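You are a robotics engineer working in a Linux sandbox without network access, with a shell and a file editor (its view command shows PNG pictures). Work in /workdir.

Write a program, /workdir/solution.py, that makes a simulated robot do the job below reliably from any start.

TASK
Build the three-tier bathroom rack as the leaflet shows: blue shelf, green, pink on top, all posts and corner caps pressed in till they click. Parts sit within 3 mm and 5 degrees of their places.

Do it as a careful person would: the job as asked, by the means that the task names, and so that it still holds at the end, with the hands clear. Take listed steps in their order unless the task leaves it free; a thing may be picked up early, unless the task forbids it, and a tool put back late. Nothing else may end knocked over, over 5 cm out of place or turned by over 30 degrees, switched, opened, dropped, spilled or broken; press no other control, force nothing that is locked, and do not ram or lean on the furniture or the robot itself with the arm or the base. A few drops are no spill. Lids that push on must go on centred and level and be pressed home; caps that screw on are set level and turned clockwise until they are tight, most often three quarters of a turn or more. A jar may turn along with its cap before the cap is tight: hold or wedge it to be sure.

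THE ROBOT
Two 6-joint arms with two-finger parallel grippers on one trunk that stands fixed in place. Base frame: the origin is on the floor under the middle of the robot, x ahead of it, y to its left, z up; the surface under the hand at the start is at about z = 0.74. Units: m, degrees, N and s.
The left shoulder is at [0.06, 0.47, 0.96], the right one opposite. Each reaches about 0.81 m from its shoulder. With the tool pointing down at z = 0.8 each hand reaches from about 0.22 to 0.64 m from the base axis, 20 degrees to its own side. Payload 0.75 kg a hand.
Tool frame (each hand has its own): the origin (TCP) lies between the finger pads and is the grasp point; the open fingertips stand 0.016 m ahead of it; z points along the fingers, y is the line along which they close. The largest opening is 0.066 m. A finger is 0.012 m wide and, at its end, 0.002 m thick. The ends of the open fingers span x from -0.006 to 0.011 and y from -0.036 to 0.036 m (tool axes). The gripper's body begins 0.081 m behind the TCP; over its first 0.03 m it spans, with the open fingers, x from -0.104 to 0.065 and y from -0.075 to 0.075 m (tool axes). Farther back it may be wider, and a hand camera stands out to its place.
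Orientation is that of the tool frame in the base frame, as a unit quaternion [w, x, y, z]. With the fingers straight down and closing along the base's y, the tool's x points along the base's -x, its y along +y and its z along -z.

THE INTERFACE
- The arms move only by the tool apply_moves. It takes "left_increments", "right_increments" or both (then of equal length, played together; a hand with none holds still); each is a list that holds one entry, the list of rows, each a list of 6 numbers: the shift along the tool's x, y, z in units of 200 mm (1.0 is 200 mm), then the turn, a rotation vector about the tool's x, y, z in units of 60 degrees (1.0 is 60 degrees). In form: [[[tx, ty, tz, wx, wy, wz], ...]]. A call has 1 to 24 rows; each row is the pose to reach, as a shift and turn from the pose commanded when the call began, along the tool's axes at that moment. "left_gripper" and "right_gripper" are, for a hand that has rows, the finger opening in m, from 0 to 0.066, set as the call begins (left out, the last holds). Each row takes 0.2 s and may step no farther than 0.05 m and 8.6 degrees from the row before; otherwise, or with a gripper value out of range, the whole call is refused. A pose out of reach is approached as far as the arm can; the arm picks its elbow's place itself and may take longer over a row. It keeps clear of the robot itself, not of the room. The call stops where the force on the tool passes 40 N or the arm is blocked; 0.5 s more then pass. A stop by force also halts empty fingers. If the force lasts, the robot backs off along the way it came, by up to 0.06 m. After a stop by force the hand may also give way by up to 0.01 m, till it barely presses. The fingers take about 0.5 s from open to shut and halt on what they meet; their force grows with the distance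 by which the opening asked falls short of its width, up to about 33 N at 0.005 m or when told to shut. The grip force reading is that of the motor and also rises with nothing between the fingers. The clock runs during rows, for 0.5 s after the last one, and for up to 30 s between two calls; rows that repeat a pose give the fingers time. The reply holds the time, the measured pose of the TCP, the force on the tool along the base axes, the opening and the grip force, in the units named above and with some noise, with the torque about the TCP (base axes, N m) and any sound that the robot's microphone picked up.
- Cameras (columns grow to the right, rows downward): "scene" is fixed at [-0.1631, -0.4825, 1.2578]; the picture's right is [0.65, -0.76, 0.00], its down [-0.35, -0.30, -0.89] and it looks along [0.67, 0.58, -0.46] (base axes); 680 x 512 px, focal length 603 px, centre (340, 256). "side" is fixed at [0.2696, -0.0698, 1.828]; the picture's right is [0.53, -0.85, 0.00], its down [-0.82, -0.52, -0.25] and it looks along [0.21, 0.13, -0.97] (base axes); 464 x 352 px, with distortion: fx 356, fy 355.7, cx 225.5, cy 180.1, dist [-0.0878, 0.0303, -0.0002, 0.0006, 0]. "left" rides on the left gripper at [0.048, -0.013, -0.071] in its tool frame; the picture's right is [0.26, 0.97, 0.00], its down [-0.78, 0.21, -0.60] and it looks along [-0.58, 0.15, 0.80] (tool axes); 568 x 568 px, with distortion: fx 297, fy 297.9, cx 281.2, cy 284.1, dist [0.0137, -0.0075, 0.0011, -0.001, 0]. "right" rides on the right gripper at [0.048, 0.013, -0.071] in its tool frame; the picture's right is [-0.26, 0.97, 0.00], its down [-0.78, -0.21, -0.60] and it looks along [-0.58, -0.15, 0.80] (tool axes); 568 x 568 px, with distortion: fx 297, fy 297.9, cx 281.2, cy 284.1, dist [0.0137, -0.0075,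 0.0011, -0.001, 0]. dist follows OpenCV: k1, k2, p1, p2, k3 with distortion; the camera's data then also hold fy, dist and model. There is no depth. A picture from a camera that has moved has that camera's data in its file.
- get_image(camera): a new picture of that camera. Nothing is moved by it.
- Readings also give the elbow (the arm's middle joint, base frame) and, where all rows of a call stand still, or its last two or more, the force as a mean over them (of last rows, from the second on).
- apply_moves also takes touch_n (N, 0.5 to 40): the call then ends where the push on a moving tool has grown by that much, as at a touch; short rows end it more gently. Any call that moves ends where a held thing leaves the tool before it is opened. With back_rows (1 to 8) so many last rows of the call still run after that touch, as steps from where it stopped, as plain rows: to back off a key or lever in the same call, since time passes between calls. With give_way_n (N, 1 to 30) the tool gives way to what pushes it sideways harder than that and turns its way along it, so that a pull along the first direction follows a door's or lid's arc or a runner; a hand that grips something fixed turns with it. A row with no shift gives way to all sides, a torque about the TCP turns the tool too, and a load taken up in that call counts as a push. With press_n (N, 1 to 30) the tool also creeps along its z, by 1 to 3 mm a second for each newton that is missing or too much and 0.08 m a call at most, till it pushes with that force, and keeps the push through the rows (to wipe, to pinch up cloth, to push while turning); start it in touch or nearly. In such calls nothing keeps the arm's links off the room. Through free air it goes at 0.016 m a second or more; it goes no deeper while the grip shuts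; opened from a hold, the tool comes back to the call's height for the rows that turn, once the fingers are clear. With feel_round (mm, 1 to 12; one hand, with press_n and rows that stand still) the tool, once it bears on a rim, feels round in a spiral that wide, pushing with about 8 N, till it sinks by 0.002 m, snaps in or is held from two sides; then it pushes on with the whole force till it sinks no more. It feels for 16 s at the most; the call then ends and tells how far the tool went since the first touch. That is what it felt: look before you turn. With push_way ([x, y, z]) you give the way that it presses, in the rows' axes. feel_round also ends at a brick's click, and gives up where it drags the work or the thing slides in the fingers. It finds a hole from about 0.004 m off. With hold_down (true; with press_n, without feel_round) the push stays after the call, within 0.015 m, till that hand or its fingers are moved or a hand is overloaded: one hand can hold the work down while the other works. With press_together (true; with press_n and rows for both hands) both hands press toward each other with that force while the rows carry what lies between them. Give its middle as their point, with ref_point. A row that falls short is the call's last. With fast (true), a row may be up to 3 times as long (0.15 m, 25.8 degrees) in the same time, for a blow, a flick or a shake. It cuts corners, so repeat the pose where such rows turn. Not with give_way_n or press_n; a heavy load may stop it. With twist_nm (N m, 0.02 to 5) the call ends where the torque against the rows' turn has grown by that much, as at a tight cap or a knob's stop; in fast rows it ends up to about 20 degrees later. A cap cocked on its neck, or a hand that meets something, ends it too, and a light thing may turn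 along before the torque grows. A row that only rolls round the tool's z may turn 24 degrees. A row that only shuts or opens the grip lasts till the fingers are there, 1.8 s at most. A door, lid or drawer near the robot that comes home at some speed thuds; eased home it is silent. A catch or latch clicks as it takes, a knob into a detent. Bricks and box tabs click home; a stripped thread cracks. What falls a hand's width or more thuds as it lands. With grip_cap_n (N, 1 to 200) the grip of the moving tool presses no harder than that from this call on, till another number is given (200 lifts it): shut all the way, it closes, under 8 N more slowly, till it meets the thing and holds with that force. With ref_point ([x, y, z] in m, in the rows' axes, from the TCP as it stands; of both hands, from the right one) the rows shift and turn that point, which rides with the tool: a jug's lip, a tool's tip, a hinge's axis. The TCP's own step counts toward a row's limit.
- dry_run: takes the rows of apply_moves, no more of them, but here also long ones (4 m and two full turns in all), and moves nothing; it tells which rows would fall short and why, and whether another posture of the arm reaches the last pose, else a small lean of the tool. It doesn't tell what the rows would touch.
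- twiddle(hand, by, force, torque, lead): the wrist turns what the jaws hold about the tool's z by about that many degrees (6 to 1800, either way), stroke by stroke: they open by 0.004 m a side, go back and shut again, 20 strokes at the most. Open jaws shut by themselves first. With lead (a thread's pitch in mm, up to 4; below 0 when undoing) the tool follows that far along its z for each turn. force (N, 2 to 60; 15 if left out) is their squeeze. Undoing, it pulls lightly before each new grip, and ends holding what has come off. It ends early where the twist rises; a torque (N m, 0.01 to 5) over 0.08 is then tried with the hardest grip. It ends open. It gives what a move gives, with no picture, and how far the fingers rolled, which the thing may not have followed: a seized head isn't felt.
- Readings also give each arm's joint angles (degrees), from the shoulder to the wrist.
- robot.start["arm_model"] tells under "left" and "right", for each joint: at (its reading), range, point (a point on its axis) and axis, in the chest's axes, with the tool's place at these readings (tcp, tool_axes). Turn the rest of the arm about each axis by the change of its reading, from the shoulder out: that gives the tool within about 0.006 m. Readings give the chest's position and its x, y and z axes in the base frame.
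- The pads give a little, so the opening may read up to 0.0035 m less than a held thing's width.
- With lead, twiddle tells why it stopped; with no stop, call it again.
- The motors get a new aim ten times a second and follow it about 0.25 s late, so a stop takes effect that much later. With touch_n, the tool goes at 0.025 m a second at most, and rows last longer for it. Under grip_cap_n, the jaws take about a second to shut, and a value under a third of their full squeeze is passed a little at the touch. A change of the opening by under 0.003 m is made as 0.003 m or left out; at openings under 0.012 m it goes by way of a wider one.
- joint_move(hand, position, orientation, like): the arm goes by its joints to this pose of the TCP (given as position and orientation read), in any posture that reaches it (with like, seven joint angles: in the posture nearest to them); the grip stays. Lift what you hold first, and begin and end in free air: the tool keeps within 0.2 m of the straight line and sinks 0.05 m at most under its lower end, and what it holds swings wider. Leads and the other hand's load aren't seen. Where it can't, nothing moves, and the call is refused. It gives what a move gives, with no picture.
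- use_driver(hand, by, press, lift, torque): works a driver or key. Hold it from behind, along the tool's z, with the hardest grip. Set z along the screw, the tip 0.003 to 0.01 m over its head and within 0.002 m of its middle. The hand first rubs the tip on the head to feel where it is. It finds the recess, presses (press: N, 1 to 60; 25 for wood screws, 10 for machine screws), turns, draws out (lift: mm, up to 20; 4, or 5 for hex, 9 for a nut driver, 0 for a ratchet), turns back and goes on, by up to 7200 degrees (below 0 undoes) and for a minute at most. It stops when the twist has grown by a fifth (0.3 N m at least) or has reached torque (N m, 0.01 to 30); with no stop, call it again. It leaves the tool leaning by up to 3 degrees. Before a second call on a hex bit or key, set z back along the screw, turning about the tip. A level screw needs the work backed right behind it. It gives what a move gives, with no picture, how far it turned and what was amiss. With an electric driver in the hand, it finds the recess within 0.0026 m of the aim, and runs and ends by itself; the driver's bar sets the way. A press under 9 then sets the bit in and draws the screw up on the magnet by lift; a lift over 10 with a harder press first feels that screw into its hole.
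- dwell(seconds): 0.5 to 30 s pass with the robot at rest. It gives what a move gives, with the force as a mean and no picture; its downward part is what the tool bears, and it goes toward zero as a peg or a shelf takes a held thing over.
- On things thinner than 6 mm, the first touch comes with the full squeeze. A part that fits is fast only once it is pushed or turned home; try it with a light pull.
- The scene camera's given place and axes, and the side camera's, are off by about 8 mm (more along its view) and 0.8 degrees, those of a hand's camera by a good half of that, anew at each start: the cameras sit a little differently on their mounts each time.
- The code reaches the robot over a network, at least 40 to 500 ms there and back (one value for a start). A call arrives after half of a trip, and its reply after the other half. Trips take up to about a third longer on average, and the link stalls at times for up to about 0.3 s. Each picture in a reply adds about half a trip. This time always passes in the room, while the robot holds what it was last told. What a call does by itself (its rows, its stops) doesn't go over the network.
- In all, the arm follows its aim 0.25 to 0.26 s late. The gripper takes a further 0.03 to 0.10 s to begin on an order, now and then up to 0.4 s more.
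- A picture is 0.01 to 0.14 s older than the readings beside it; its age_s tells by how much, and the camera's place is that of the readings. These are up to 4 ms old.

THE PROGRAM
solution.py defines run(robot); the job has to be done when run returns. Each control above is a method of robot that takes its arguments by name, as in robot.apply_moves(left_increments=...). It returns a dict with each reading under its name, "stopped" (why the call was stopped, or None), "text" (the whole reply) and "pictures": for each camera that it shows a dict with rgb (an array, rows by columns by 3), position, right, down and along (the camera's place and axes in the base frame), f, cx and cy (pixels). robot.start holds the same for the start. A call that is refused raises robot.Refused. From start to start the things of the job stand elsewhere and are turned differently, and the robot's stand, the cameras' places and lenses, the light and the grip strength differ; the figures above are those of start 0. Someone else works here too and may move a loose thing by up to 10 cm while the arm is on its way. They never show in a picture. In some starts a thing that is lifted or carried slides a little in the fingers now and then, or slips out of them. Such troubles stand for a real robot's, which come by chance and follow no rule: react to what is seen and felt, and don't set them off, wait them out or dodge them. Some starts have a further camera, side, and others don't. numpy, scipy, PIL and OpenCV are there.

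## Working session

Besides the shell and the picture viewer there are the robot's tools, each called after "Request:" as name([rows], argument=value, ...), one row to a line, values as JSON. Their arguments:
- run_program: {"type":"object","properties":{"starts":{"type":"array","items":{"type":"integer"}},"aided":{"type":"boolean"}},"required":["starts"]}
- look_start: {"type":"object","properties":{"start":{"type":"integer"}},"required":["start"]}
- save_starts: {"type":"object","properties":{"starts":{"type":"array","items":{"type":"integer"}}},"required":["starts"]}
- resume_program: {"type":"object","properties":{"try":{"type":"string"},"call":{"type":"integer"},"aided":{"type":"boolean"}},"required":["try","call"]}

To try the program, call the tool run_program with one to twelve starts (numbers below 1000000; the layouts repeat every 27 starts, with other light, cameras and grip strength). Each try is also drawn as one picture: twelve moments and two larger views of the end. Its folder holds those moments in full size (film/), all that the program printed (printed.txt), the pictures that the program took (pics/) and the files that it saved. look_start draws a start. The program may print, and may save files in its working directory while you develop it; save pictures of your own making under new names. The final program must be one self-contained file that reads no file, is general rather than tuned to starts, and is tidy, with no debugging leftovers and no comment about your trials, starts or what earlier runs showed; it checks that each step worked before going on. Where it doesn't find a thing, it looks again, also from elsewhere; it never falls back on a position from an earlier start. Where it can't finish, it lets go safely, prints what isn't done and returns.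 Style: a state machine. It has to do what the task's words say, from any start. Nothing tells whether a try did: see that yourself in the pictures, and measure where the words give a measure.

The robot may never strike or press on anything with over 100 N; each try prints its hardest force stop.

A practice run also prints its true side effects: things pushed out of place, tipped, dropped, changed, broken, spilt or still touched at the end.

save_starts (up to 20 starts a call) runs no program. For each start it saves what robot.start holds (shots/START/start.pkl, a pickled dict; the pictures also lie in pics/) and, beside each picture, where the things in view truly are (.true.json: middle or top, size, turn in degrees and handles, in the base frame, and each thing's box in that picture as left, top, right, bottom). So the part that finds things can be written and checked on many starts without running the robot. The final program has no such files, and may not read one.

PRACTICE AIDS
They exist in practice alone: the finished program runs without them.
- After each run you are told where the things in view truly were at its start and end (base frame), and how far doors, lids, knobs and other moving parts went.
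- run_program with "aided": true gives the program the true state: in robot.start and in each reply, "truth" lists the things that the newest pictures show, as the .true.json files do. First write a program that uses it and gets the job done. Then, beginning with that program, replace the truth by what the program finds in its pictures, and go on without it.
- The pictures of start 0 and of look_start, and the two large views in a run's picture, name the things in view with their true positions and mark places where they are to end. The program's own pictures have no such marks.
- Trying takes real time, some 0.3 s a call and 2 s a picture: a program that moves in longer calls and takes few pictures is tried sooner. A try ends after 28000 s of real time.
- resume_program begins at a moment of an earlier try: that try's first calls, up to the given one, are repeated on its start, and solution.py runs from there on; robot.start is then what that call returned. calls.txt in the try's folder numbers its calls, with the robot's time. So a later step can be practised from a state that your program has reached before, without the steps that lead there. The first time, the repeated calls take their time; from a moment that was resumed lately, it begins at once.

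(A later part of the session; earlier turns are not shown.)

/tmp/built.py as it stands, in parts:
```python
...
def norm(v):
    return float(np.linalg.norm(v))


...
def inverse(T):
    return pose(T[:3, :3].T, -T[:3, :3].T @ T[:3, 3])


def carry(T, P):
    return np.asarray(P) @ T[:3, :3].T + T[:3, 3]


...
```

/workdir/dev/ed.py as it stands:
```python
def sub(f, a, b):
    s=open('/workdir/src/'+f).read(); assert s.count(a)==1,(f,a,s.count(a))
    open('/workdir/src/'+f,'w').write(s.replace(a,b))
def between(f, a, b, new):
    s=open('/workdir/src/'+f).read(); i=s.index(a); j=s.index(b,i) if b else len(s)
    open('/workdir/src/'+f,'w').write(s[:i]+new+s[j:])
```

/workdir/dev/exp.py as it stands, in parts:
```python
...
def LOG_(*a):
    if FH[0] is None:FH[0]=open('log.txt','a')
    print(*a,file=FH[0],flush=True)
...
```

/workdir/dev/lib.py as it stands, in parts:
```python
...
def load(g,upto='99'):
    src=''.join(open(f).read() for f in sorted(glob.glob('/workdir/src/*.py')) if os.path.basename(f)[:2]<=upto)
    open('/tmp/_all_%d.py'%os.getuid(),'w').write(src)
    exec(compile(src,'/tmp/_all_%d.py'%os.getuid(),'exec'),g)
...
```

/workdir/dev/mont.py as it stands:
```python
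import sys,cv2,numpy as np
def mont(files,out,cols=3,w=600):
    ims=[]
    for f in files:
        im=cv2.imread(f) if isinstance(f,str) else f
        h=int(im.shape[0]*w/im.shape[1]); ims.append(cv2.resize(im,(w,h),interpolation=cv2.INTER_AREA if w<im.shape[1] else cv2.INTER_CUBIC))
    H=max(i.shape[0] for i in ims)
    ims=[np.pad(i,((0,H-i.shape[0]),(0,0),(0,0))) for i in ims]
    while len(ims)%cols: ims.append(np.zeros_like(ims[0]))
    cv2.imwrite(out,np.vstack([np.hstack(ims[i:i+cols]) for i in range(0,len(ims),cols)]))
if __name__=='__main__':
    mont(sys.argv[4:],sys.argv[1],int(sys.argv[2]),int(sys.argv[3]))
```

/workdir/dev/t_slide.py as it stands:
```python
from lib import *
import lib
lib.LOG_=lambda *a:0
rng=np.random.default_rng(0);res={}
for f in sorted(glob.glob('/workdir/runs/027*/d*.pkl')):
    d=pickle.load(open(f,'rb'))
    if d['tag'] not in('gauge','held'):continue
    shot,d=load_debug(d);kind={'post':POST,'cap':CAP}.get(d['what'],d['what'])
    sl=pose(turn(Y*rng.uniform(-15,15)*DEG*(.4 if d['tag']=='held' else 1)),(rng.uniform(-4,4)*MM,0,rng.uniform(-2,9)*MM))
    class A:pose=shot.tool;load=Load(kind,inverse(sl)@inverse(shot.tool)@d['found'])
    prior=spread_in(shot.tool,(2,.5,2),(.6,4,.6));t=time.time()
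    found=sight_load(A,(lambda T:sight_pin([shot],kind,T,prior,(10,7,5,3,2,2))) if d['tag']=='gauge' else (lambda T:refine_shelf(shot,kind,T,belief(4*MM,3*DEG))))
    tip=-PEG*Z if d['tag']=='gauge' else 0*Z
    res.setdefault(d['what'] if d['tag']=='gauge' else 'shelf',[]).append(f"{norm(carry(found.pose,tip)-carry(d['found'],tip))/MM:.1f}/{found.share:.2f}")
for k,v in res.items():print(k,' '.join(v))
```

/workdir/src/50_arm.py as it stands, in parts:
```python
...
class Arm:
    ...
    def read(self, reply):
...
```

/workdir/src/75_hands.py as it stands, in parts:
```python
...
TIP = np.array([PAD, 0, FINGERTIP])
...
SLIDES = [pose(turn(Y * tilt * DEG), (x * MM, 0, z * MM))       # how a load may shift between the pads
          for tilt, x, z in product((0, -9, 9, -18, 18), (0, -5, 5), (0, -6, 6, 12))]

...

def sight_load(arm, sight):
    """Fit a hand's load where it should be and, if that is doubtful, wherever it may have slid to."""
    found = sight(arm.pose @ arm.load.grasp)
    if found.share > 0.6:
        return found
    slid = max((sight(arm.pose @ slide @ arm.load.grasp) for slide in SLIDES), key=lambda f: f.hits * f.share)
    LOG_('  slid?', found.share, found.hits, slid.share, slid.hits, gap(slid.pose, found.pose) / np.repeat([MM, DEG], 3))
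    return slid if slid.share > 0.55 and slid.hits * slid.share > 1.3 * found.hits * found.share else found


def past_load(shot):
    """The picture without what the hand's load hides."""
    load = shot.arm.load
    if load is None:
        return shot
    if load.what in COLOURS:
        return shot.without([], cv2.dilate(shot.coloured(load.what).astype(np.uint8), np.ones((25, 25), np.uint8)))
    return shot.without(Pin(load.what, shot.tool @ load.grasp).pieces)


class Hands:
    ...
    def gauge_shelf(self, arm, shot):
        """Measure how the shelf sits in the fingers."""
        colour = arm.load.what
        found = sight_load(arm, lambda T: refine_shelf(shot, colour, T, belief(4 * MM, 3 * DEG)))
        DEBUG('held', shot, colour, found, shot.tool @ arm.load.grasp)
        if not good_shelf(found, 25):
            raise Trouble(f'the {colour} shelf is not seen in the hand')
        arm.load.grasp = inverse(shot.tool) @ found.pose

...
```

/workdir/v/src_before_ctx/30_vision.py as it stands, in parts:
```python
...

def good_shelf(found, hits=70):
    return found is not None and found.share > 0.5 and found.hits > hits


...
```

```bash
cd /workdir/dev; python - <<'E'
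from ed import *
between('75_hands.py','def sight_load(arm, sight):','def past_load','''def sight_load(arm, sight):
    """Fit a hand's load where it should be, unless it fits clearly better where it may have slid to."""
    def merit(fitted):
        return fitted.hits * fitted.share

    found = sight(arm.pose @ arm.load.grasp)
    slid = sight(max((sight(arm.pose @ slide @ arm.load.grasp) for slide in SLIDES), key=merit).pose)
    LOG_('  slid?', round(merit(slid) / max(merit(found), 1), 2), round(slid.share, 2), gap(slid.pose, found.pose) / np.repeat([MM, DEG], 3))
    return slid if slid.share > 0.55 and merit(slid) > 1.15 * merit(found) else found


''')
sub('75_hands.py','product((0, -9, 9, -18, 18), (0, -5, 5), (0, -6, 6, 12))','product((0, -11, 11), (0, -4.8, 4.8), (0, -5, 7))')
s=open('t_slide.py').read()
s=s.replace("for f in sorted(glob.glob('/workdir/runs/027*/d*.pkl')):","for K,f in product((0,1),sorted(glob.glob('/workdir/runs/02[67]*/d*.pkl'))):")
s=s.replace("    class A:","    sl=sl if K else inverse(shot.tool)@d['found']@inverse(d['expected'])@shot.tool\n    if (inverse(shot.tool)@d['found'])[2,2]>-.5 and kind is CAP:continue\n    class A:")
s=s.replace("res.setdefault(d['what'] if d['tag']=='gauge' else 'shelf',[]).append(f\"{norm(carry(found.pose,tip)-carry(d['found'],tip))/MM:.1f}/{found.share:.2f}\")","res.setdefault((K,d['what'] if d['tag']=='gauge' else 'shelf'),[]).append((round(norm(carry(found.pose,tip)-carry(d['found'],tip))/MM,1),round(found.share,2),f[-20:-4],round(time.time()-t,1)))")
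s=s.replace("print(k,' '.join(v))","print(k,len(v),'t',v[0][3],[(a,float(b),c) for a,b,c,_ in v if a>1])")
open('t_slide.py','w').write(s)
E
time python t_slide.py
```

```text
(0, 'shelf') 65 t 0.6 []
(0, 'post') 68 t 0.4 []
(0, 'cap') 11 t 0.3 [(1.6, 0.5899999737739563, '/026_start5/d069')]
(1, 'shelf') 65 t 0.6 [(9.6, 0.5699999928474426, '/026_start5/d065'), (9.5, 0.6700000166893005, '027_start24/d055'), (9.6, 0.7400000095367432, '/027_start6/d003')]
(1, 'post') 68 t 0.4 [(1.7, 0.8999999761581421, '/026_start5/d012'), (1.6, 0.7799999713897705, '/027_start6/d014')]
(1, 'cap') 11 t 0.3 [(1.7, 0.6000000238418579, '/026_start5/d069'), (1.8, 0.8999999761581421, '/026_start5/d074'), (2.0, 0.9700000286102295, '/027_start6/d072')]
real	2m12.801s
user	2m11.671s
sys	0m0.594s
```

Request:
run_program(starts=[4,18,21,15], aided=true)

```text
start 4: the program ran to its end; ended at 1206 s after 651 calls; force stops 0; side effects: none; picture: runs/028_start4/film.png
truly, at the start (base frame, m): blue shelf middle [0.563, 0.258, 0.761], turned 27.0 degrees; green shelf middle [0.364, 0.536, 0.757], turned 100.0 degrees; pink shelf middle [0.576, 0.52, 0.757], turned 84.0 degrees; rack post middle [0.514, 0.103, 0.795], turned 87.0 degrees; rack post middle [0.511, 0.051, 0.795], turned 87.0 degrees; rack post middle [0.508, -0.001, 0.795], turned 87.0 degrees; rack post middle [0.506, -0.053, 0.795], turned 87.0 degrees; rack post middle [0.456, 0.106, 0.795], turned 87.0 degrees; rack post middle [0.453, 0.054, 0.795], turned 87.0 degrees; rack post middle [0.451, 0.002, 0.795], turned 87.0 degrees; rack post middle [0.448, -0.05, 0.795], turned 87.0 degrees; corner cap middle [0.525, -0.123, 0.751], turned -154.0 degrees; corner cap middle [0.345, -0.007, 0.751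], turned -92.0 degrees; corner cap middle [0.62, 0.092, 0.751], turned -26.0 degrees; corner cap middle [0.341, 0.182, 0.751], turned -161.0 degrees; post stand middle [0.452, 0.028, 0.751], turned -93.0 degrees
truly, at the end (base frame, m): blue shelf middle [0.406, 0.32, 0.761], turned 0.0 degrees; green shelf middle [0.406, 0.32, 0.865], turned 0.0 degrees; pink shelf middle [0.406, 0.32, 0.965], turned 0.0 degrees; rack post middle [0.312, 0.261, 0.815], turned 88.0 degrees; rack post middle [0.5, 0.261, 0.915], turned -34.0 degrees; rack post middle [0.312, 0.261, 0.915], turned -118.0 degrees; rack post middle [0.312, 0.379, 0.915], turned 92.0 degrees; rack post middle [0.5, 0.38, 0.815], turned 162.0 degrees; rack post middle [0.312, 0.379, 0.815], turned 15.0 degrees; rack post middle [0.5, 0.379, 0.915], turned 47.0 degrees; rack post middle [0.5, 0.262, 0.815], turned 28.0 degrees; corner cap middle [0.5, 0.379, 0.984], turned -110.0 degrees; corner cap middle [0.312, 0.261, 0.984], turned 135.0 degrees; corner cap middle [0.312, 0.379, 0.984], turned -109.0 degrees; corner cap middle [0.5, 0.261, 0.984], turned -57.0 degrees; grey dish middle [0.363, -0.46, 0.751], turned -90.0 degrees
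[651 1206s] The rack is built.
[651 1206s] end: setbacks 0 detours 1 cpu 74

start 18: the program ran to its end; ended at 1457 s after 717 calls; force stops 0; side effects: none; picture: runs/028_start18/film.png
truly, at the start (base frame, m): blue shelf middle [0.54, 0.24, 0.761], turned 171.0 degrees; green shelf middle [0.426, 0.578, 0.757], turned -89.0 degrees; pink shelf middle [0.656, 0.535, 0.757], turned -103.0 degrees; rack post middle [0.501, 0.034, 0.795], turned 104.0 degrees; rack post middle [0.513, -0.016, 0.795], turned 104.0 degrees; rack post middle [0.525, -0.067, 0.795], turned 104.0 degrees; rack post middle [0.538, -0.117, 0.795], turned 104.0 degrees; rack post middle [0.444, 0.021, 0.795], turned 104.0 degrees; rack post middle [0.457, -0.03, 0.795], turned 104.0 degrees; rack post middle [0.469, -0.08, 0.795], turned 104.0 degrees; rack post middle [0.481, -0.131, 0.795], turned 104.0 degrees; corner cap middle [0.526, 0.106, 0.751], turned 33.0 degrees; corner cap middle [0.444, -0.212, 0.751], turned -101.0 degrees; corner cap middle [0.622, -0.02, 0.751], turned 89.0 degrees; corner cap middle [0.365, 0.177, 0.751], turned 134.0 degrees; post stand middle [0.463, -0.055, 0.751], turned -76.0 degrees
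truly, at the end (base frame, m): blue shelf middle [0.405, 0.336, 0.761], turned 179.0 degrees; green shelf middle [0.405, 0.336, 0.865], turned 179.0 degrees; pink shelf middle [0.406, 0.336, 0.965], turned 179.0 degrees; rack post middle [0.312, 0.396, 0.915], turned 108.0 degrees; rack post middle [0.498, 0.276, 0.915], turned -150.0 degrees; rack post middle [0.31, 0.278, 0.915], turned 136.0 degrees; rack post middle [0.499, 0.394, 0.815], turned 91.0 degrees; rack post middle [0.5, 0.394, 0.915], turned 1.0 degrees; rack post middle [0.311, 0.396, 0.815], turned 95.0 degrees; rack post middle [0.498, 0.276, 0.815], turned -117.0 degrees; rack post middle [0.31, 0.278, 0.815], turned -118.0 degrees; corner cap middle [0.312, 0.396, 0.984], turned -45.0 degrees; corner cap middle [0.499, 0.276, 0.984], turned -165.0 degrees; corner cap middle [0.311, 0.278, 0.984], turned -75.0 degrees; corner cap middle [0.5, 0.394, 0.984], turned 60.0 degrees; short divider middle [0.485, -0.495, 0.783], turned -90.0 degrees
[717 1457s] The rack is built.
[717 1457s] end: setbacks 0 detours 2 cpu 93

start 21: the program ran to its end; ended at 1570 s after 803 calls; force stops 0; side effects: none; picture: runs/028_start21/film.png
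truly, at the start (base frame, m): blue shelf middle [0.42, 0.157, 0.761], turned 131.0 degrees; green shelf middle [0.362, 0.528, 0.757], turned 92.0 degrees; pink shelf middle [0.531, 0.445, 0.757], turned 88.0 degrees; rack post middle [0.543, -0.021, 0.795], turned 99.0 degrees; rack post middle [0.551, -0.072, 0.795], turned 99.0 degrees; rack post middle [0.559, -0.123, 0.795], turned 99.0 degrees; rack post middle [0.567, -0.175, 0.795], turned 99.0 degrees; rack post middle [0.486, -0.03, 0.795], turned 99.0 degrees; rack post middle [0.494, -0.081, 0.795], turned 99.0 degrees; rack post middle [0.502, -0.132, 0.795], turned 99.0 degrees; rack post middle [0.51, -0.184, 0.795], turned 99.0 degrees; corner cap middle [0.352, -0.111, 0.751], turned -150.0 degrees; corner cap middle [0.347, -0.008, 0.751], turned -64.0 degrees; corner cap middle [0.577, 0.046, 0.751], turned 172.0 degrees; corner cap middle [0.64, -0.053, 0.751], turned 158.0 degrees; post stand middle [0.498, -0.107, 0.751], turned -81.0 degrees
truly, at the end (base frame, m): blue shelf middle [0.343, 0.255, 0.761], turned 91.0 degrees; green shelf middle [0.343, 0.255, 0.865], turned 91.0 degrees; pink shelf middle [0.343, 0.255, 0.965], turned 91.0 degrees; rack post middle [0.401, 0.35, 0.915], turned 114.0 degrees; rack post middle [0.403, 0.162, 0.915], turned 132.0 degrees; rack post middle [0.285, 0.16, 0.915], turned -113.0 degrees; rack post middle [0.403, 0.161, 0.815], turned 6.0 degrees; rack post middle [0.283, 0.348, 0.915], turned 36.0 degrees; rack post middle [0.401, 0.349, 0.815], turned 52.0 degrees; rack post middle [0.283, 0.348, 0.815], turned 6.0 degrees; rack post middle [0.285, 0.16, 0.815], turned 126.0 degrees; corner cap middle [0.403, 0.162, 0.984], turned 166.0 degrees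; corner cap middle [0.285, 0.16, 0.984], turned 106.0 degrees; corner cap middle [0.401, 0.35, 0.984], turned -64.0 degrees; corner cap middle [0.283, 0.348, 0.984], turned -86.0 degrees; short divider middle [0.485, -0.545, 0.783], turned -90.0 degrees
[112 248s] move_shelf: the left arm was stopped: stopped in row 7 (left hand): the held thing left the tool; the commanded pose is now the measured one
[569 1113s] add_shelf: the pink shelf is not seen in the hand
[803 1570s] The rack is built.
[803 1570s] end: setbacks 0 detours 3 cpu 118

start 15: the program ran to its end; ended at 1255 s after 641 calls; force stops 0; side effects: none; picture: runs/028_start15/film.png
truly, at the start (base frame, m): blue shelf middle [0.392, 0.065, 0.761], turned -129.0 degrees; green shelf middle [0.353, 0.39, 0.757], turned -77.0 degrees; pink shelf middle [0.576, 0.423, 0.757], turned 87.0 degrees; rack post middle [0.501, -0.216, 0.795], turned 77.0 degrees; rack post middle [0.489, -0.267, 0.795], turned 77.0 degrees; rack post middle [0.477, -0.317, 0.795], turned 77.0 degrees; rack post middle [0.465, -0.368, 0.795], turned 77.0 degrees; rack post middle [0.444, -0.203, 0.795], turned 77.0 degrees; rack post middle [0.432, -0.253, 0.795], turned 77.0 degrees; rack post middle [0.42, -0.304, 0.795], turned 77.0 degrees; rack post middle [0.409, -0.355, 0.795], turned 77.0 degrees; corner cap middle [0.572, 0.047, 0.751], turned 103.0 degrees; corner cap middle [0.564, -0.167, 0.751], turned -177.0 degrees; corner cap middle [0.35, -0.173, 0.751], turned 100.0 degrees; corner cap middle [0.273, -0.271, 0.751], turned 109.0 degrees; post stand middle [0.426, -0.279, 0.751], turned -103.0 degrees
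truly, at the end (base frame, m): blue shelf middle [0.331, 0.17, 0.761], turned -179.0 degrees; green shelf middle [0.331, 0.17, 0.865], turned -179.0 degrees; pink shelf middle [0.331, 0.171, 0.965], turned 1.0 degrees; rack post middle [0.426, 0.112, 0.815], turned -13.0 degrees; rack post middle [0.238, 0.11, 0.915], turned 93.0 degrees; rack post middle [0.426, 0.113, 0.915], turned -60.0 degrees; rack post middle [0.424, 0.23, 0.815], turned -118.0 degrees; rack post middle [0.238, 0.11, 0.815], turned -60.0 degrees; rack post middle [0.424, 0.231, 0.915], turned 0.0 degrees; rack post middle [0.236, 0.228, 0.915], turned 44.0 degrees; rack post middle [0.237, 0.227, 0.815], turned -132.0 degrees; corner cap middle [0.236, 0.228, 0.984], turned -144.0 degrees; corner cap middle [0.238, 0.11, 0.984], turned 152.0 degrees; corner cap middle [0.426, 0.113, 0.984], turned -105.0 degrees; corner cap middle [0.424, 0.231, 0.984], turned -94.0 degrees; post stand middle [0.422, -0.281, 0.751], turned -103.0 degrees
[641 1255s] The rack is built.
[641 1255s] end: setbacks 0 detours 1 cpu 67
```

```bash
cd /workdir/dev; python stats.py 028; grep -B9 -A9 "not seen in the hand" ../runs/028_start21/log.txt | cut -c1-200; grep -h "slid?" ../runs/028*/log.txt | awk '$2>1.06' | cut -c1-100
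```

```text
028_start15 minshare heldb0.65#3 pickc0.62#4 takep0.65#22 tierb0.71#19 heldg0.64#29 tierg0.68#49 heldp0.65#51 gaugec0.71#70 | rim [] first<=3.1 | press 17 23 25 22 26 22 16 15 18 20! 26 30 17 ['True 1.1545'] | shelves [3.1, 1.4] Fmax 31
028_start18 minshare heldb0.73#4 takep0.69#40 tierb0.7#29 tierg0.64#44 heldp0.71#63 takec0.73#74 gaugec0.57#66 tierp0.69#67 | rim ['seat_pin#254:7.1mm/25N', 'seat_pin#372:3.9mm/4N', 'seat_pin#479:5.6mm/23N'] first<=2.6 | press 16 22 23 18 20 20 20! 23 21 21! 24 18 17 ['True 0.5880', 'True 0.4174'] | shelves [1.6, 0.7] Fmax 25
028_start21 minshare heldb0.58#2 pickc0.63#53 takep0.68#9 tierb0.74#11 heldg0.51#30 tierg0.67#46 shelfp0.73#54 heldp0.48#57 gaugec0.68#66 tierp0.66#76 | rim [] first<=2.7 | press 19 17 21! 22! 19 17 24 20 14 17 26 [] | shelves [1.6, 2.0] Fmax 27
028_start4 minshare heldb0.56#3 gaugep0.7#29 takep0.45#46 heldg0.62#26 tierg0.71#37 heldp0.57#51 takec0.7#65 gaugec0.74#62 tierp0.67#68 | rim [] first<=1.6 | press 17 20! 19 15 17 18 21 21! 20 24 21! 26 20! 18 22! 24 ['True 0.8020', 'True 0.4872', 'True 1.0808', 'True 0.6183'] | shelves [0.8, 1.4] Fmax 26
== decide #554 t 1090 tiers 2 seated 8 clicked 8 loose 4
== add_shelf #554 t 1090 tiers 2 seated 8 clicked 8 loose 4
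  [54 #556] shelf l pink share 0.73 hits 232 moved(tool) [ 0.06  0.13 -0.29] [0.1  0.02 0.08] in tool [  2.96 -66.66  44.69]
  shut on shelf 2.1 of 3.5 [ 0.37 -0.32  0.13]
  slid? 0.97 0.53 [ 0.01  0.    0.01 -0.01  0.08  0.02]
  [55 #564] held l pink share 0.54 hits 66 moved(tool) [1.25 0.62 0.5 ] [-0.47 -0.28  0.21] in tool [  4.64 -68.49  -7.7 ]
  [56 #567] tier l green share 0.79 hits 231 moved(tool) [-0.54 -0.39 -1.03] [-0.04  0.13  0.11] in tool [  2.39  50.55 133.58]
  slid? 0.99 0.48 [-0.16  9.58 -0.03  0.    0.01 -0.01]
  [57 #569] held l pink share 0.48 hits 60 moved(tool) [ 0.04 -0.08  0.39] [-0.36  0.01 -0.01] in tool [  4.68 -68.58  -7.31]
!! add_shelf: the pink shelf is not seen in the hand
== recover #569 t 1113 tiers 2 seated 8 clicked 8 loose 4
  slid? 1.0 0.53 [ 0.23  9.58 -0.16  0.01  0.   -0.  ]
  [58 #573] held l pink share 0.52 hits 66 moved(tool) [-0.01 -0.1   0.39] [-0.37  0.03 -0.01] in tool [  4.63 -68.6   -7.31]
== survey #576 t 1129 tiers 2 seated 8 clicked 8 loose 4
  shots 617 18
    standing 0.89 0.97 4
    standing 0.82 0.92 2
    standing 0.83 0.97 4
    standing 0.85 0.97 4
  slid? 1.15 1.0 [ 0.37 -0.68 -1.47 -4.97 -1.82 -0.38]
  slid? 1.1 0.76 [-0.22 -0.25  1.76  2.11 -7.57 -0.04]
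  slid? 1.08 0.93 [-0.19  0.25 -0.74 -0.33  0.02  0.03]
  slid? 1.21 0.7 [-0.4   0.9   0.48  0.56  0.17  0.09]
  slid? 1.15 0.87 [-0.27  0.22 -0.64 -0.07  0.14 -0.01]
  slid? 1.08 1.0 [-0.07  0.08 -0.18  0.09 -0.03  0.02]
  slid? 1.13 0.75 [ 0.18 -0.12 -0.34  0.03 -0.03  0.03]
  slid? 1.08 0.76 [ 0.   -0.16  0.2   0.08  0.21  0.19]
  slid? 1.11 0.87 [ 0.01  0.03 -0.02 -0.05 -0.33  0.02]
  slid? 1.08 0.86 [ 0.09 -0.07 -0.29  0.19  0.01 -0.01]
  slid? 3.15 0.9 [ 3.2  -2.21  1.68 -2.16 -2.4   0.45]
  slid? 1.11 0.92 [-0.05 -0.02  0.12 -0.38 -0.14  0.  ]
  slid? 1.07 0.99 [ 0.1  -0.2  -0.24 -0.66  0.02 -0.42]
  slid? 1.29 0.83 [ 0.23 -0.14 -0.57  0.34 -0.1   0.04]
  slid? 1.07 0.96 [ 0.02  0.03 -0.17 -0.03  0.09  0.04]
  slid? 1.12 0.66 [ 9.44  0.24 -0.04 -0.23 -0.3  -0.08]
  slid? 1.39 0.53 [ 0.72 -1.02  4.12  1.4  -1.29 -1.13]
  slid? 1.13 0.6 [-9.57 -0.03 -0.02  0.01  0.03 -0.  ]
  slid? 1.28 0.61 [ 0.3   0.26  0.7  -0.66  1.1  -0.23]
  slid? 1.07 0.72 [ 0.12  0.19 -0.16  0.32  0.06  0.09]
  slid? 1.12 0.97 [ 0.13 -0.09 -1.07  4.67 -1.    0.  ]
  slid? 1.09 0.75 [ 0.08  0.17 -0.17 -0.32  0.28  0.34]
  slid? 1.24 0.97 [ 0.03  0.14 -1.1  -1.56  4.63 -0.  ]
```

```bash
cd /workdir/dev; grep -A1 -E "slid\? (1.12 0.66|1.13 0.6 |1.39|3.15|1.28)" ../runs/028*/log.txt | grep -v "^--" | cut -c9-200; python mont.py /tmp/m.png 3 620 ../runs/028_start21/d0{57,30}_*.jpg ../runs/028_start4/d0{46,51}_*.jpg ../runs/028_start18/d066_*.jpg ../runs/028_start4/d003_*.jpg
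```

```text
028_start21/log.txt:  slid? 3.15 0.9 [ 3.2  -2.21  1.68 -2.16 -2.4   0.45]
028_start21/log.txt-  [44 #461] take l post share 0.90 hits 97 moved(tool) [ 2.28 -1.94  0.15] [-1.47 -0.47 -0.02] in tool [  4.16  -3.38 117.08]
028_start4/log.txt:  slid? 1.12 0.66 [ 9.44  0.24 -0.04 -0.23 -0.3  -0.08]
028_start4/log.txt-  [27 #276] held l green share 0.62 hits 84 moved(tool) [-0.07  0.15  0.12] [-0.29  0.12 -0.  ] in tool [ 4.17 68.94 -4.08]
028_start4/log.txt:  slid? 1.39 0.53 [ 0.72 -1.02  4.12  1.4  -1.29 -1.13]
028_start4/log.txt-  [46 #402] take r post share 0.45 hits 50 moved(tool) [-2.5  -1.53 -2.41] [ 1.01 -2.66  0.06] in tool [  2.93   6.14 106.63]
028_start4/log.txt:  slid? 1.13 0.6 [-9.57 -0.03 -0.02  0.01  0.03 -0.  ]
028_start4/log.txt-  [53 #450] held l pink share 0.57 hits 59 moved(tool) [-0.07 -0.06  0.45] [-0.22  0.02  0.06] in tool [  4.75 -68.08  -6.78]
028_start4/log.txt:  slid? 1.28 0.61 [ 0.3   0.26  0.7  -0.66  1.1  -0.23]
028_start4/log.txt-  [54 #455] held l pink share 0.61 hits 63 moved(tool) [-0.04 -0.17 -0.42] [-0.13  0.49  0.09] in tool [  4.71 -68.26  -7.2 ]
```

View /tmp/m.png

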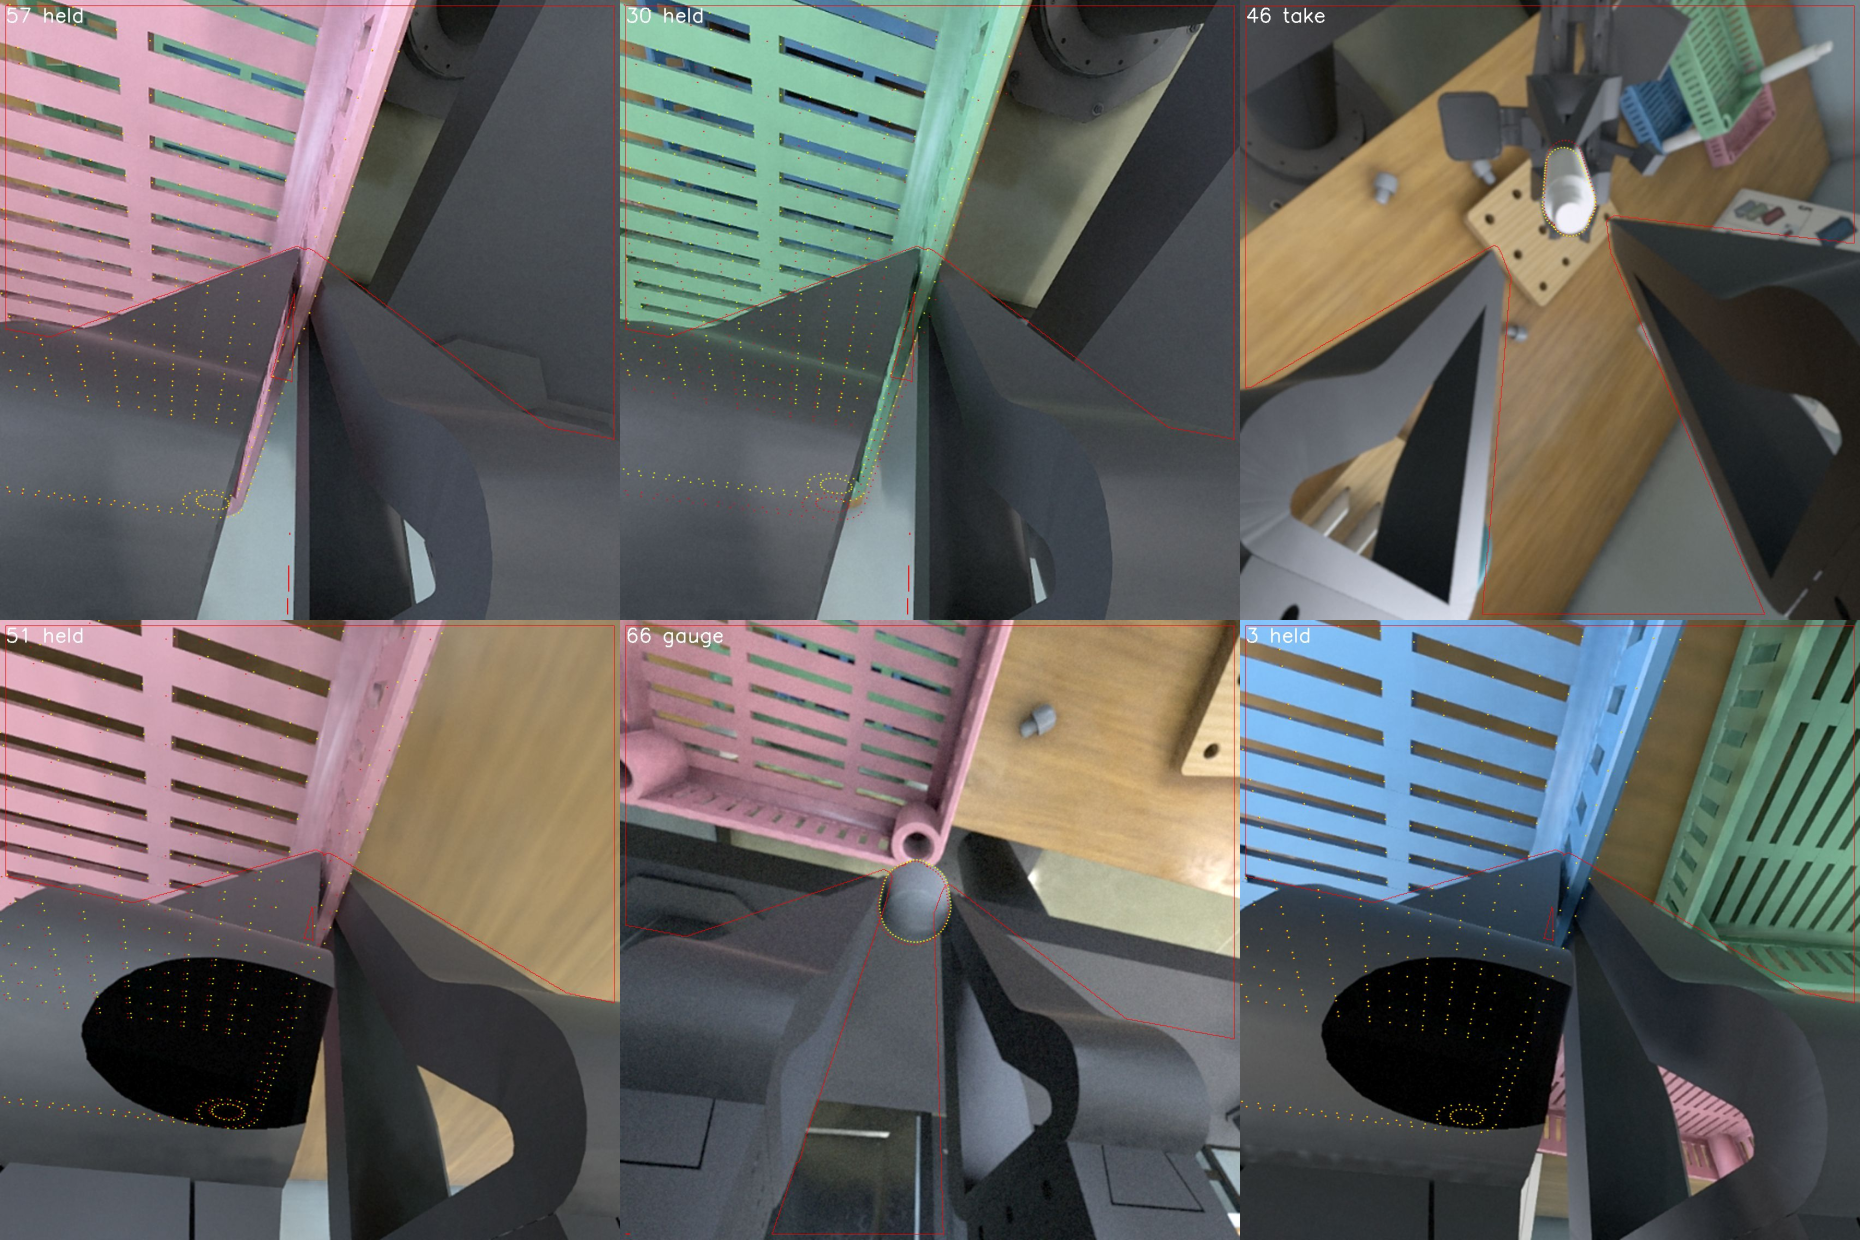

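```bash
cd /workdir/dev; grep -B8 -A8 "\[30 #" ../runs/028_start21/log.txt | cut -c1-170; for k in 254 479; do grep -A16 "== seat_pin #$k" ../runs/028_start18/log.txt | grep -v "slid?" | cut -c1-170; done
```

```text
== decide #345 t 691 tiers 1 seated 4 clicked 4 loose 8
== add_shelf #345 t 691 tiers 1 seated 4 clicked 4 loose 8
  [27 #347] shelf l green share 0.75 hits 251 moved(tool) [0.31 0.36 0.09] [ 0.06 -0.05  0.1 ] in tool [  0.67 -68.44  50.59]
  shut on shelf 2.1 of 3.5 [-0.13 -0.9   0.75]
  slid? 1.01 0.55 [ 0.   -0.01  0.    0.01  0.01  0.  ]
  [28 #353] held l green share 0.54 hits 66 moved(tool) [0.16 0.01 0.46] [-0.71 -0.17 -0.05] in tool [  4.42 -68.51  -8.57]
  [29 #357] tier l blue share 0.79 hits 239 moved(tool) [ 0.31  0.22 -0.76] [-0.18  0.17  0.02] in tool [  6.72  51.16 129.28]
  slid? 0.97 0.5 [-0.06  9.59  0.01  0.   -0.03 -0.02]
  [30 #359] held l green share 0.51 hits 73 moved(tool) [-0.01 -0.02  7.15] [-0.08 -0.12  0.07] in tool [  4.41 -68.53  -1.42]
  above [ 0.09  0.38 18.39] [-0.13 -0.09  0.02] [-6.2  4.  -0.8]
  feel_in 0.008 [-0.19  0.42  6.98] [ 2.4 -1.1  2.9]
  feel_in 0 [-0.24  0.46  1.01] [ 1.3  0.5 17.4]
  slid? 0.98 0.55 [-0.07  9.59  0.01 -0.01  0.01 -0.  ]
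  [31 #369] held l green share 0.55 hits 79 moved(tool) [ 0.04  0.04 -0.05] [-0.01 -0.08 -0.03] in tool [  4.45 -68.49  -1.47]
  corner heights [1.42 1.38 1.55 1.6 ]
== decide #371 t 727 tiers 2 seated 4 clicked 4 loose 8
== fetch_pin #371 t 727 tiers 2 seated 4 clicked 4 loose 8
== seat_pin #254 t 572 tiers 1 seated 3 clicked 3 loose 8
  [23 #256] gauge l post share 0.94 hits 108 moved(tool) [-0.66  0.61  2.01] [-0.22 -0.24  0.01] in tool [ 1.07  0.61 62.37]
  [24 #256] tier l blue share 0.73 hits 209 moved(tool) [ 0.24 -0.55 -0.49] [0.11 0.49 0.56] in tool [ 75.95 -73.93 107.55]
  above [ 0.13 -0.29 17.4 ] [ 0.09  0.31 -0.14] [ 2.1 -1.3  0.5]
  feel_in 0.008 [ 6.06 -2.17 15.13] [-3.8 -0.7 25.1]
  [25 #266] gauge l post share 0.91 hits 99 moved(tool) [-2.6   1.19 -0.6 ] [-1.25 -2.57 -0.07] in tool [-1.53  1.8  61.77]
  [26 #266] tier l blue share 0.72 hits 196 moved(tool) [-0.59  0.25 -0.53] [0.19 0.36 0.06] in tool [ 82.17 -72.55 104.96]
  above [-0.33 -0.02 17.77] [0.27 0.49 0.18] [ 2.  -0.4  4. ]
  feel_in 0.008 [ 0.58 -0.14  7.93] [1.  0.  4.4]
  feel_in 0 [ 2.01 -1.04  3.42] [-0.4 -1.2 19.6]
   # 270 l t 594.3 rows 3 p [311.3 398.8 844.5] F [-0.3, -0.9, 22.6] w 0.0168 30.0  ['heard: snap']
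    press 3.0 F [-0.3 -0.9 22.6] sunk 1.1 tip [ 0.23 -0.15 -1.14] 1
== decide #273 t 600 tiers 1 seated 4 clicked 4 loose 8
== add_shelf #273 t 600 tiers 1 seated 4 clicked 4 loose 8
  [27 #275] shelf l green share 0.76 hits 283 moved(tool) [-1.45 -0.13 -0.25] [0.21 0.07 0.07] in tool [  0.18 -70.12  46.07]
== seat_pin #479 t 998 tiers 2 seated 7 clicked 7 loose 4
  [54 #481] gauge l post share 0.91 hits 116 moved(tool) [4.22 1.85 0.46] [-1.54  2.61  0.05] in tool [ 7.71  1.85 61.04]
  [55 #481] tier l green share 0.73 hits 183 moved(tool) [-0.05 -0.1  -0.76] [0.17 0.25 0.01] in tool [ 82.75 -74.88 103.83]
  above [ 0.27 -0.05 16.83] [0.07 0.15 0.12] [0.5 0.1 0.5]
  feel_in 0.008 [ 3.28 -2.93 13.64] [ 1.5 -2.1 23.4]
  [56 #486] gauge l post share 0.90 hits 111 moved(tool) [-1.76 -0.13 -1.08] [ 0.13 -1.92 -0.01] in tool [ 5.95  1.72 59.97]
  [57 #486] tier l green share 0.72 hits 168 moved(tool) [ 0.12  0.38 -0.46] [ 0.16 -0.07  0.08] in tool [ 90.97 -71.71 100.13]
  above [-0.49  0.15 17.73] [-0.12  0.37 -0.03] [-1.4 -0.6  1.4]
  feel_in 0.008 [ 0.24 -0.7   8.1 ] [1.4 0.4 4. ]
  feel_in 0 [ 0.98 -0.49  2.95] [ 1.2 -2.  17. ]
    press 4.0 F [ 0.4 -1.  20.2] sunk 0.1 tip [ 0.23 -0.09 -0.14] 0
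== decide #494 t 1021 tiers 2 seated 8 clicked 7 loose 4
== press_pin #494 t 1021 tiers 2 seated 8 clicked 7 loose 4
  [58 #496] tier l green share 0.71 hits 177 moved(tool) [ 0.36 -0.67 -0.57] [ 0.14  0.12 -0.03] in tool [ 84.98 -74.64 133.36]
    press 6.0 F [ 0.9 -0.4 16.7] sunk 0.1 tip [-0.08  0.   -0.08] 0
```

```bash
cd /workdir/dev; python - <<'E'
from ed import *
between('75_hands.py','def sight_load(arm, sight):','def past_load','''def sight_load(arm, sight):
    """Fit a hand's load where it should be, unless it fits clearly better where it may have slid to."""
    def merit(fitted):
        # A shelf fits about as well one floor slot along, so a shift across the pads must earn its place.
        across = carry(inverse(arm.pose) @ fitted.pose @ inverse(arm.load.grasp), TIP)[0] - PAD
        return fitted.hits * fitted.share / (1 + (across / 0.012) ** 2)

    found = sight(arm.pose @ arm.load.grasp)
    slid = sight(max((sight(arm.pose @ slide @ arm.load.grasp) for slide in SLIDES), key=merit).pose)
    LOG_('  slid?', round(merit(slid) / max(merit(found), 1), 2), round(slid.share, 2), gap(slid.pose, found.pose) / np.repeat([MM, DEG], 3))
    return slid if slid.share > 0.45 and merit(slid) > 1.15 * merit(found) else found


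''')
sub('75_hands.py','if not good_shelf(found, 25):','if found.share < 0.4 or found.hits < 25:')
sub('30_vision.py','''def good_shelf(found, hits=70):
    return found is not None and found.share > 0.5 and found.hits > hits''','''def good_shelf(found):
    return found is not None and found.share > 0.5 and found.hits > 70''')
s=open('t_slide.py').read().replace('02[67]*','028*').replace('rng.uniform(-4,4)*MM','rng.uniform(-2,2)*MM');open('t_slide.py','w').write(s)
E
python t_slide.py | cut -c1-900; rm -rf ../runs/02[45]_*/pics ../runs/0[01]*/pics; df -h . | tail -1
```

```text
(0, 'shelf') 36 t 0.8 []
(0, 'post') 69 t 0.5 []
(0, 'cap') 16 t 0.4 []
(1, 'shelf') 36 t 0.7 []
(1, 'post') 69 t 0.5 [(3.1, 0.8700000047683716, '028_start21/d048')]
(1, 'cap') 16 t 0.3 [(1.8, 0.5400000214576721, '028_start18/d066'), (1.7, 0.9599999785423279, '028_start21/d081'), (2.5, 0.800000011920929, '/028_start4/d062'), (1.5, 0.9800000190734863, '/028_start4/d067')]
/dev/vda        252G  6.2G   75G   8% /
```

Request:
run_program(starts=[28,29,30,34,35,36,37,44], aided=true)

```text
start 28: the program ran to its end; ended at 1520 s after 675 calls; force stops 0; side effects: none; picture: runs/029_start28/film.png
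truly, at the start (base frame, m): blue shelf middle [0.537, 0.255, 0.761], turned 1.0 degrees; green shelf middle [0.41, 0.531, 0.757], turned -60.0 degrees; pink shelf middle [0.637, 0.533, 0.757], turned -87.0 degrees; rack post middle [0.497, 0.023, 0.795], turned 89.0 degrees; rack post middle [0.496, -0.029, 0.795], turned 89.0 degrees; rack post middle [0.495, -0.081, 0.795], turned 89.0 degrees; rack post middle [0.495, -0.133, 0.795], turned 89.0 degrees; rack post middle [0.439, 0.023, 0.795], turned 89.0 degrees; rack post middle [0.438, -0.029, 0.795], turned 89.0 degrees; rack post middle [0.437, -0.081, 0.795], turned 89.0 degrees; rack post middle [0.437, -0.133, 0.795], turned 89.0 degrees; corner cap middle [0.635, 0.062, 0.751], turned -60.0 degrees; corner cap middle [0.402, -0.22, 0.751], turned -43.0 degrees; corner cap middle [0.628, -0.105, 0.751], turned 55.0 degrees; corner cap middle [0.316, -0.138, 0.751], turned 16.0 degrees; post stand middle [0.438, -0.055, 0.751], turned -91.0 degrees
truly, at the end (base frame, m): blue shelf middle [0.393, 0.276, 0.761], turned 0.0 degrees; green shelf middle [0.393, 0.275, 0.865], turned 180.0 degrees; pink shelf middle [0.393, 0.276, 0.965], turned 180.0 degrees; rack post middle [0.487, 0.216, 0.915], turned 30.0 degrees; rack post middle [0.299, 0.216, 0.915], turned -89.0 degrees; rack post middle [0.487, 0.334, 0.915], turned -13.0 degrees; rack post middle [0.299, 0.217, 0.815], turned -164.0 degrees; rack post middle [0.487, 0.335, 0.815], turned 74.0 degrees; rack post middle [0.299, 0.334, 0.915], turned 61.0 degrees; rack post middle [0.487, 0.217, 0.815], turned -20.0 degrees; rack post middle [0.299, 0.335, 0.815], turned 30.0 degrees; corner cap middle [0.487, 0.217, 0.984], turned -174.0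 degrees; corner cap middle [0.487, 0.335, 0.984], turned -105.0 degrees; corner cap middle [0.299, 0.335, 0.984], turned -130.0 degrees; corner cap middle [0.299, 0.217, 0.984], turned 57.0 degrees; short divider middle [0.485, -0.545, 0.783], turned -90.0 degrees
[103 240s] move_shelf: the blue shelf is not where it was
[675 1520s] The rack is built.
[675 1520s] end: setbacks 0 detours 2 cpu 168

start 29: the program did not end by itself; ended at 244 s after 100 calls; force stops 0; side effects: none; picture: runs/029_start29/film.png
truly, at the start (base frame, m): blue shelf middle [0.473, 0.133, 0.761], turned 34.0 degrees; green shelf middle [0.371, 0.416, 0.757], turned -87.0 degrees; pink shelf middle [0.609, 0.41, 0.757], turned -155.0 degrees; rack post middle [0.531, -0.086, 0.795], turned 101.0 degrees; rack post middle [0.54, -0.137, 0.795], turned 101.0 degrees; rack post middle [0.55, -0.188, 0.795], turned 101.0 degrees; rack post middle [0.56, -0.239, 0.795], turned 101.0 degrees; rack post middle [0.474, -0.097, 0.795], turned 101.0 degrees; rack post middle [0.483, -0.148, 0.795], turned 101.0 degrees; rack post middle [0.493, -0.199, 0.795], turned 101.0 degrees; rack post middle [0.503, -0.25, 0.795], turned 101.0 degrees; corner cap middle [0.345, -0.175, 0.751], turned -114.0 degrees; corner cap middle [0.337, -0.326, 0.751], turned -87.0 degrees; corner cap middle [0.629, -0.228, 0.751], turned 75.0 degrees; corner cap middle [0.306, -0.124, 0.751], turned 2.0 degrees; post stand middle [0.488, -0.173, 0.751], turned -79.0 degrees
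truly, at the end (base frame, m): blue shelf middle [0.473, 0.133, 0.761], turned 34.0 degrees; green shelf middle [0.371, 0.416, 0.757], turned -87.0 degrees; pink shelf middle [0.609, 0.41, 0.757], turned -155.0 degrees; rack post middle [0.531, -0.086, 0.795], turned 101.0 degrees; rack post middle [0.54, -0.137, 0.795], turned 101.0 degrees; rack post middle [0.55, -0.188, 0.795], turned 101.0 degrees; rack post middle [0.56, -0.239, 0.795], turned 101.0 degrees; rack post middle [0.474, -0.097, 0.795], turned 101.0 degrees; rack post middle [0.483, -0.148, 0.795], turned 101.0 degrees; rack post middle [0.493, -0.199, 0.795], turned 101.0 degrees; rack post middle [0.503, -0.25, 0.795], turned 101.0 degrees; corner cap middle [0.345, -0.175, 0.751], turned -114.0 degrees; corner cap middle [0.337, -0.326, 0.751], turned -87.0 degrees; corner cap middle [0.629, -0.228, 0.751], turned 75.0 degrees; corner cap middle [0.306, -0.124, 0.751], turned 2.0 degrees; post stand middle [0.488, -0.173, 0.751], turned -79.0 degrees

start 30: the simulator could not run this start; take another

start 34: the simulator could not run this start; take another

start 35: the program ran to its end; ended at 1655 s after 688 calls; force stops 0; side effects: none; picture: runs/029_start35/film.png
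truly, at the start (base frame, m): blue shelf middle [0.417, 0.197, 0.761], turned 151.0 degrees; green shelf middle [0.383, 0.441, 0.757], turned -101.0 degrees; pink shelf middle [0.632, 0.466, 0.757], turned 115.0 degrees; rack post middle [0.526, -0.012, 0.795], turned 90.0 degrees; rack post middle [0.526, -0.064, 0.795], turned 90.0 degrees; rack post middle [0.526, -0.116, 0.795], turned 90.0 degrees; rack post middle [0.526, -0.168, 0.795], turned 90.0 degrees; rack post middle [0.468, -0.012, 0.795], turned 90.0 degrees; rack post middle [0.468, -0.064, 0.795], turned 90.0 degrees; rack post middle [0.468, -0.116, 0.795], turned 90.0 degrees; rack post middle [0.468, -0.168, 0.795], turned 90.0 degrees; corner cap middle [0.342, -0.096, 0.751], turned 174.0 degrees; corner cap middle [0.312, -0.185, 0.751], turned -176.0 degrees; corner cap middle [0.581, -0.015, 0.751], turned -71.0 degrees; corner cap middle [0.577, -0.153, 0.751], turned -17.0 degrees; post stand middle [0.468, -0.09, 0.751], turned -90.0 degrees
truly, at the end (base frame, m): blue shelf middle [0.382, 0.217, 0.761], turned -180.0 degrees; green shelf middle [0.382, 0.217, 0.865], turned -180.0 degrees; pink shelf middle [0.383, 0.217, 0.965], turned 0.0 degrees; rack post middle [0.288, 0.276, 0.915], turned 30.0 degrees; rack post middle [0.477, 0.158, 0.915], turned -71.0 degrees; rack post middle [0.288, 0.276, 0.815], turned -58.0 degrees; rack post middle [0.476, 0.159, 0.815], turned 136.0 degrees; rack post middle [0.476, 0.276, 0.915], turned -4.0 degrees; rack post middle [0.289, 0.158, 0.915], turned -13.0 degrees; rack post middle [0.476, 0.277, 0.815], turned 10.0 degrees; rack post middle [0.288, 0.158, 0.815], turned 108.0 degrees; corner cap middle [0.289, 0.158, 0.984],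 turned 73.0 degrees; corner cap middle [0.477, 0.158, 0.984], turned -165.0 degrees; corner cap middle [0.477, 0.276, 0.984], turned -128.0 degrees; corner cap middle [0.289, 0.276, 0.984], turned -75.0 degrees; short divider middle [0.485, -0.545, 0.783], turned -90.0 degrees
[108 298s] move_shelf: the blue shelf is not where it was
[688 1655s] The rack is built.
[688 1655s] end: setbacks 0 detours 1 cpu 191

start 36: the simulator could not run this start; take another

start 37: the program ran to its end; ended at 1544 s after 654 calls; force stops 0; side effects: none; picture: runs/029_start37/film.png
truly, at the start (base frame, m): blue shelf middle [0.439, 0.185, 0.761], turned 25.0 degrees; green shelf middle [0.338, 0.526, 0.757], turned -88.0 degrees; pink shelf middle [0.64, 0.445, 0.757], turned -5.0 degrees; rack post middle [0.506, -0.059, 0.795], turned 89.0 degrees; rack post middle [0.505, -0.111, 0.795], turned 89.0 degrees; rack post middle [0.504, -0.163, 0.795], turned 89.0 degrees; rack post middle [0.503, -0.215, 0.795], turned 89.0 degrees; rack post middle [0.448, -0.058, 0.795], turned 89.0 degrees; rack post middle [0.447, -0.11, 0.795], turned 89.0 degrees; rack post middle [0.446, -0.162, 0.795], turned 89.0 degrees; rack post middle [0.445, -0.214, 0.795], turned 89.0 degrees; corner cap middle [0.289, -0.03, 0.751], turned 111.0 degrees; corner cap middle [0.35, -0.123, 0.751], turned 44.0 degrees; corner cap middle [0.572, -0.08, 0.751], turned 78.0 degrees; corner cap middle [0.596, -0.008, 0.751], turned 6.0 degrees; post stand middle [0.446, -0.136, 0.751], turned -91.0 degrees
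truly, at the end (base frame, m): blue shelf middle [0.377, 0.246, 0.761], turned -90.0 degrees; green shelf middle [0.377, 0.246, 0.865], turned -90.0 degrees; pink shelf middle [0.377, 0.246, 0.965], turned 90.0 degrees; rack post middle [0.319, 0.152, 0.915], turned -119.0 degrees; rack post middle [0.436, 0.34, 0.915], turned 76.0 degrees; rack post middle [0.318, 0.34, 0.815], turned -42.0 degrees; rack post middle [0.319, 0.152, 0.815], turned -42.0 degrees; rack post middle [0.318, 0.34, 0.915], turned -88.0 degrees; rack post middle [0.437, 0.152, 0.915], turned -58.0 degrees; rack post middle [0.437, 0.153, 0.815], turned -164.0 degrees; rack post middle [0.436, 0.341, 0.815], turned 107.0 degrees; corner cap middle [0.436, 0.152, 0.984], turned 46.0 degrees; corner cap middle [0.436, 0.34, 0.984], turned -108.0 degrees; corner cap middle [0.318, 0.34, 0.984], turned -41.0 degrees; corner cap middle [0.318, 0.152, 0.984], turned 79.0 degrees; short divider middle [0.485, -0.545, 0.783], turned -90.0 degrees
[654 1544s] The rack is built.
[654 1544s] end: setbacks 0 detours 3 cpu 203

start 44: the simulator could not run this start; take another
```

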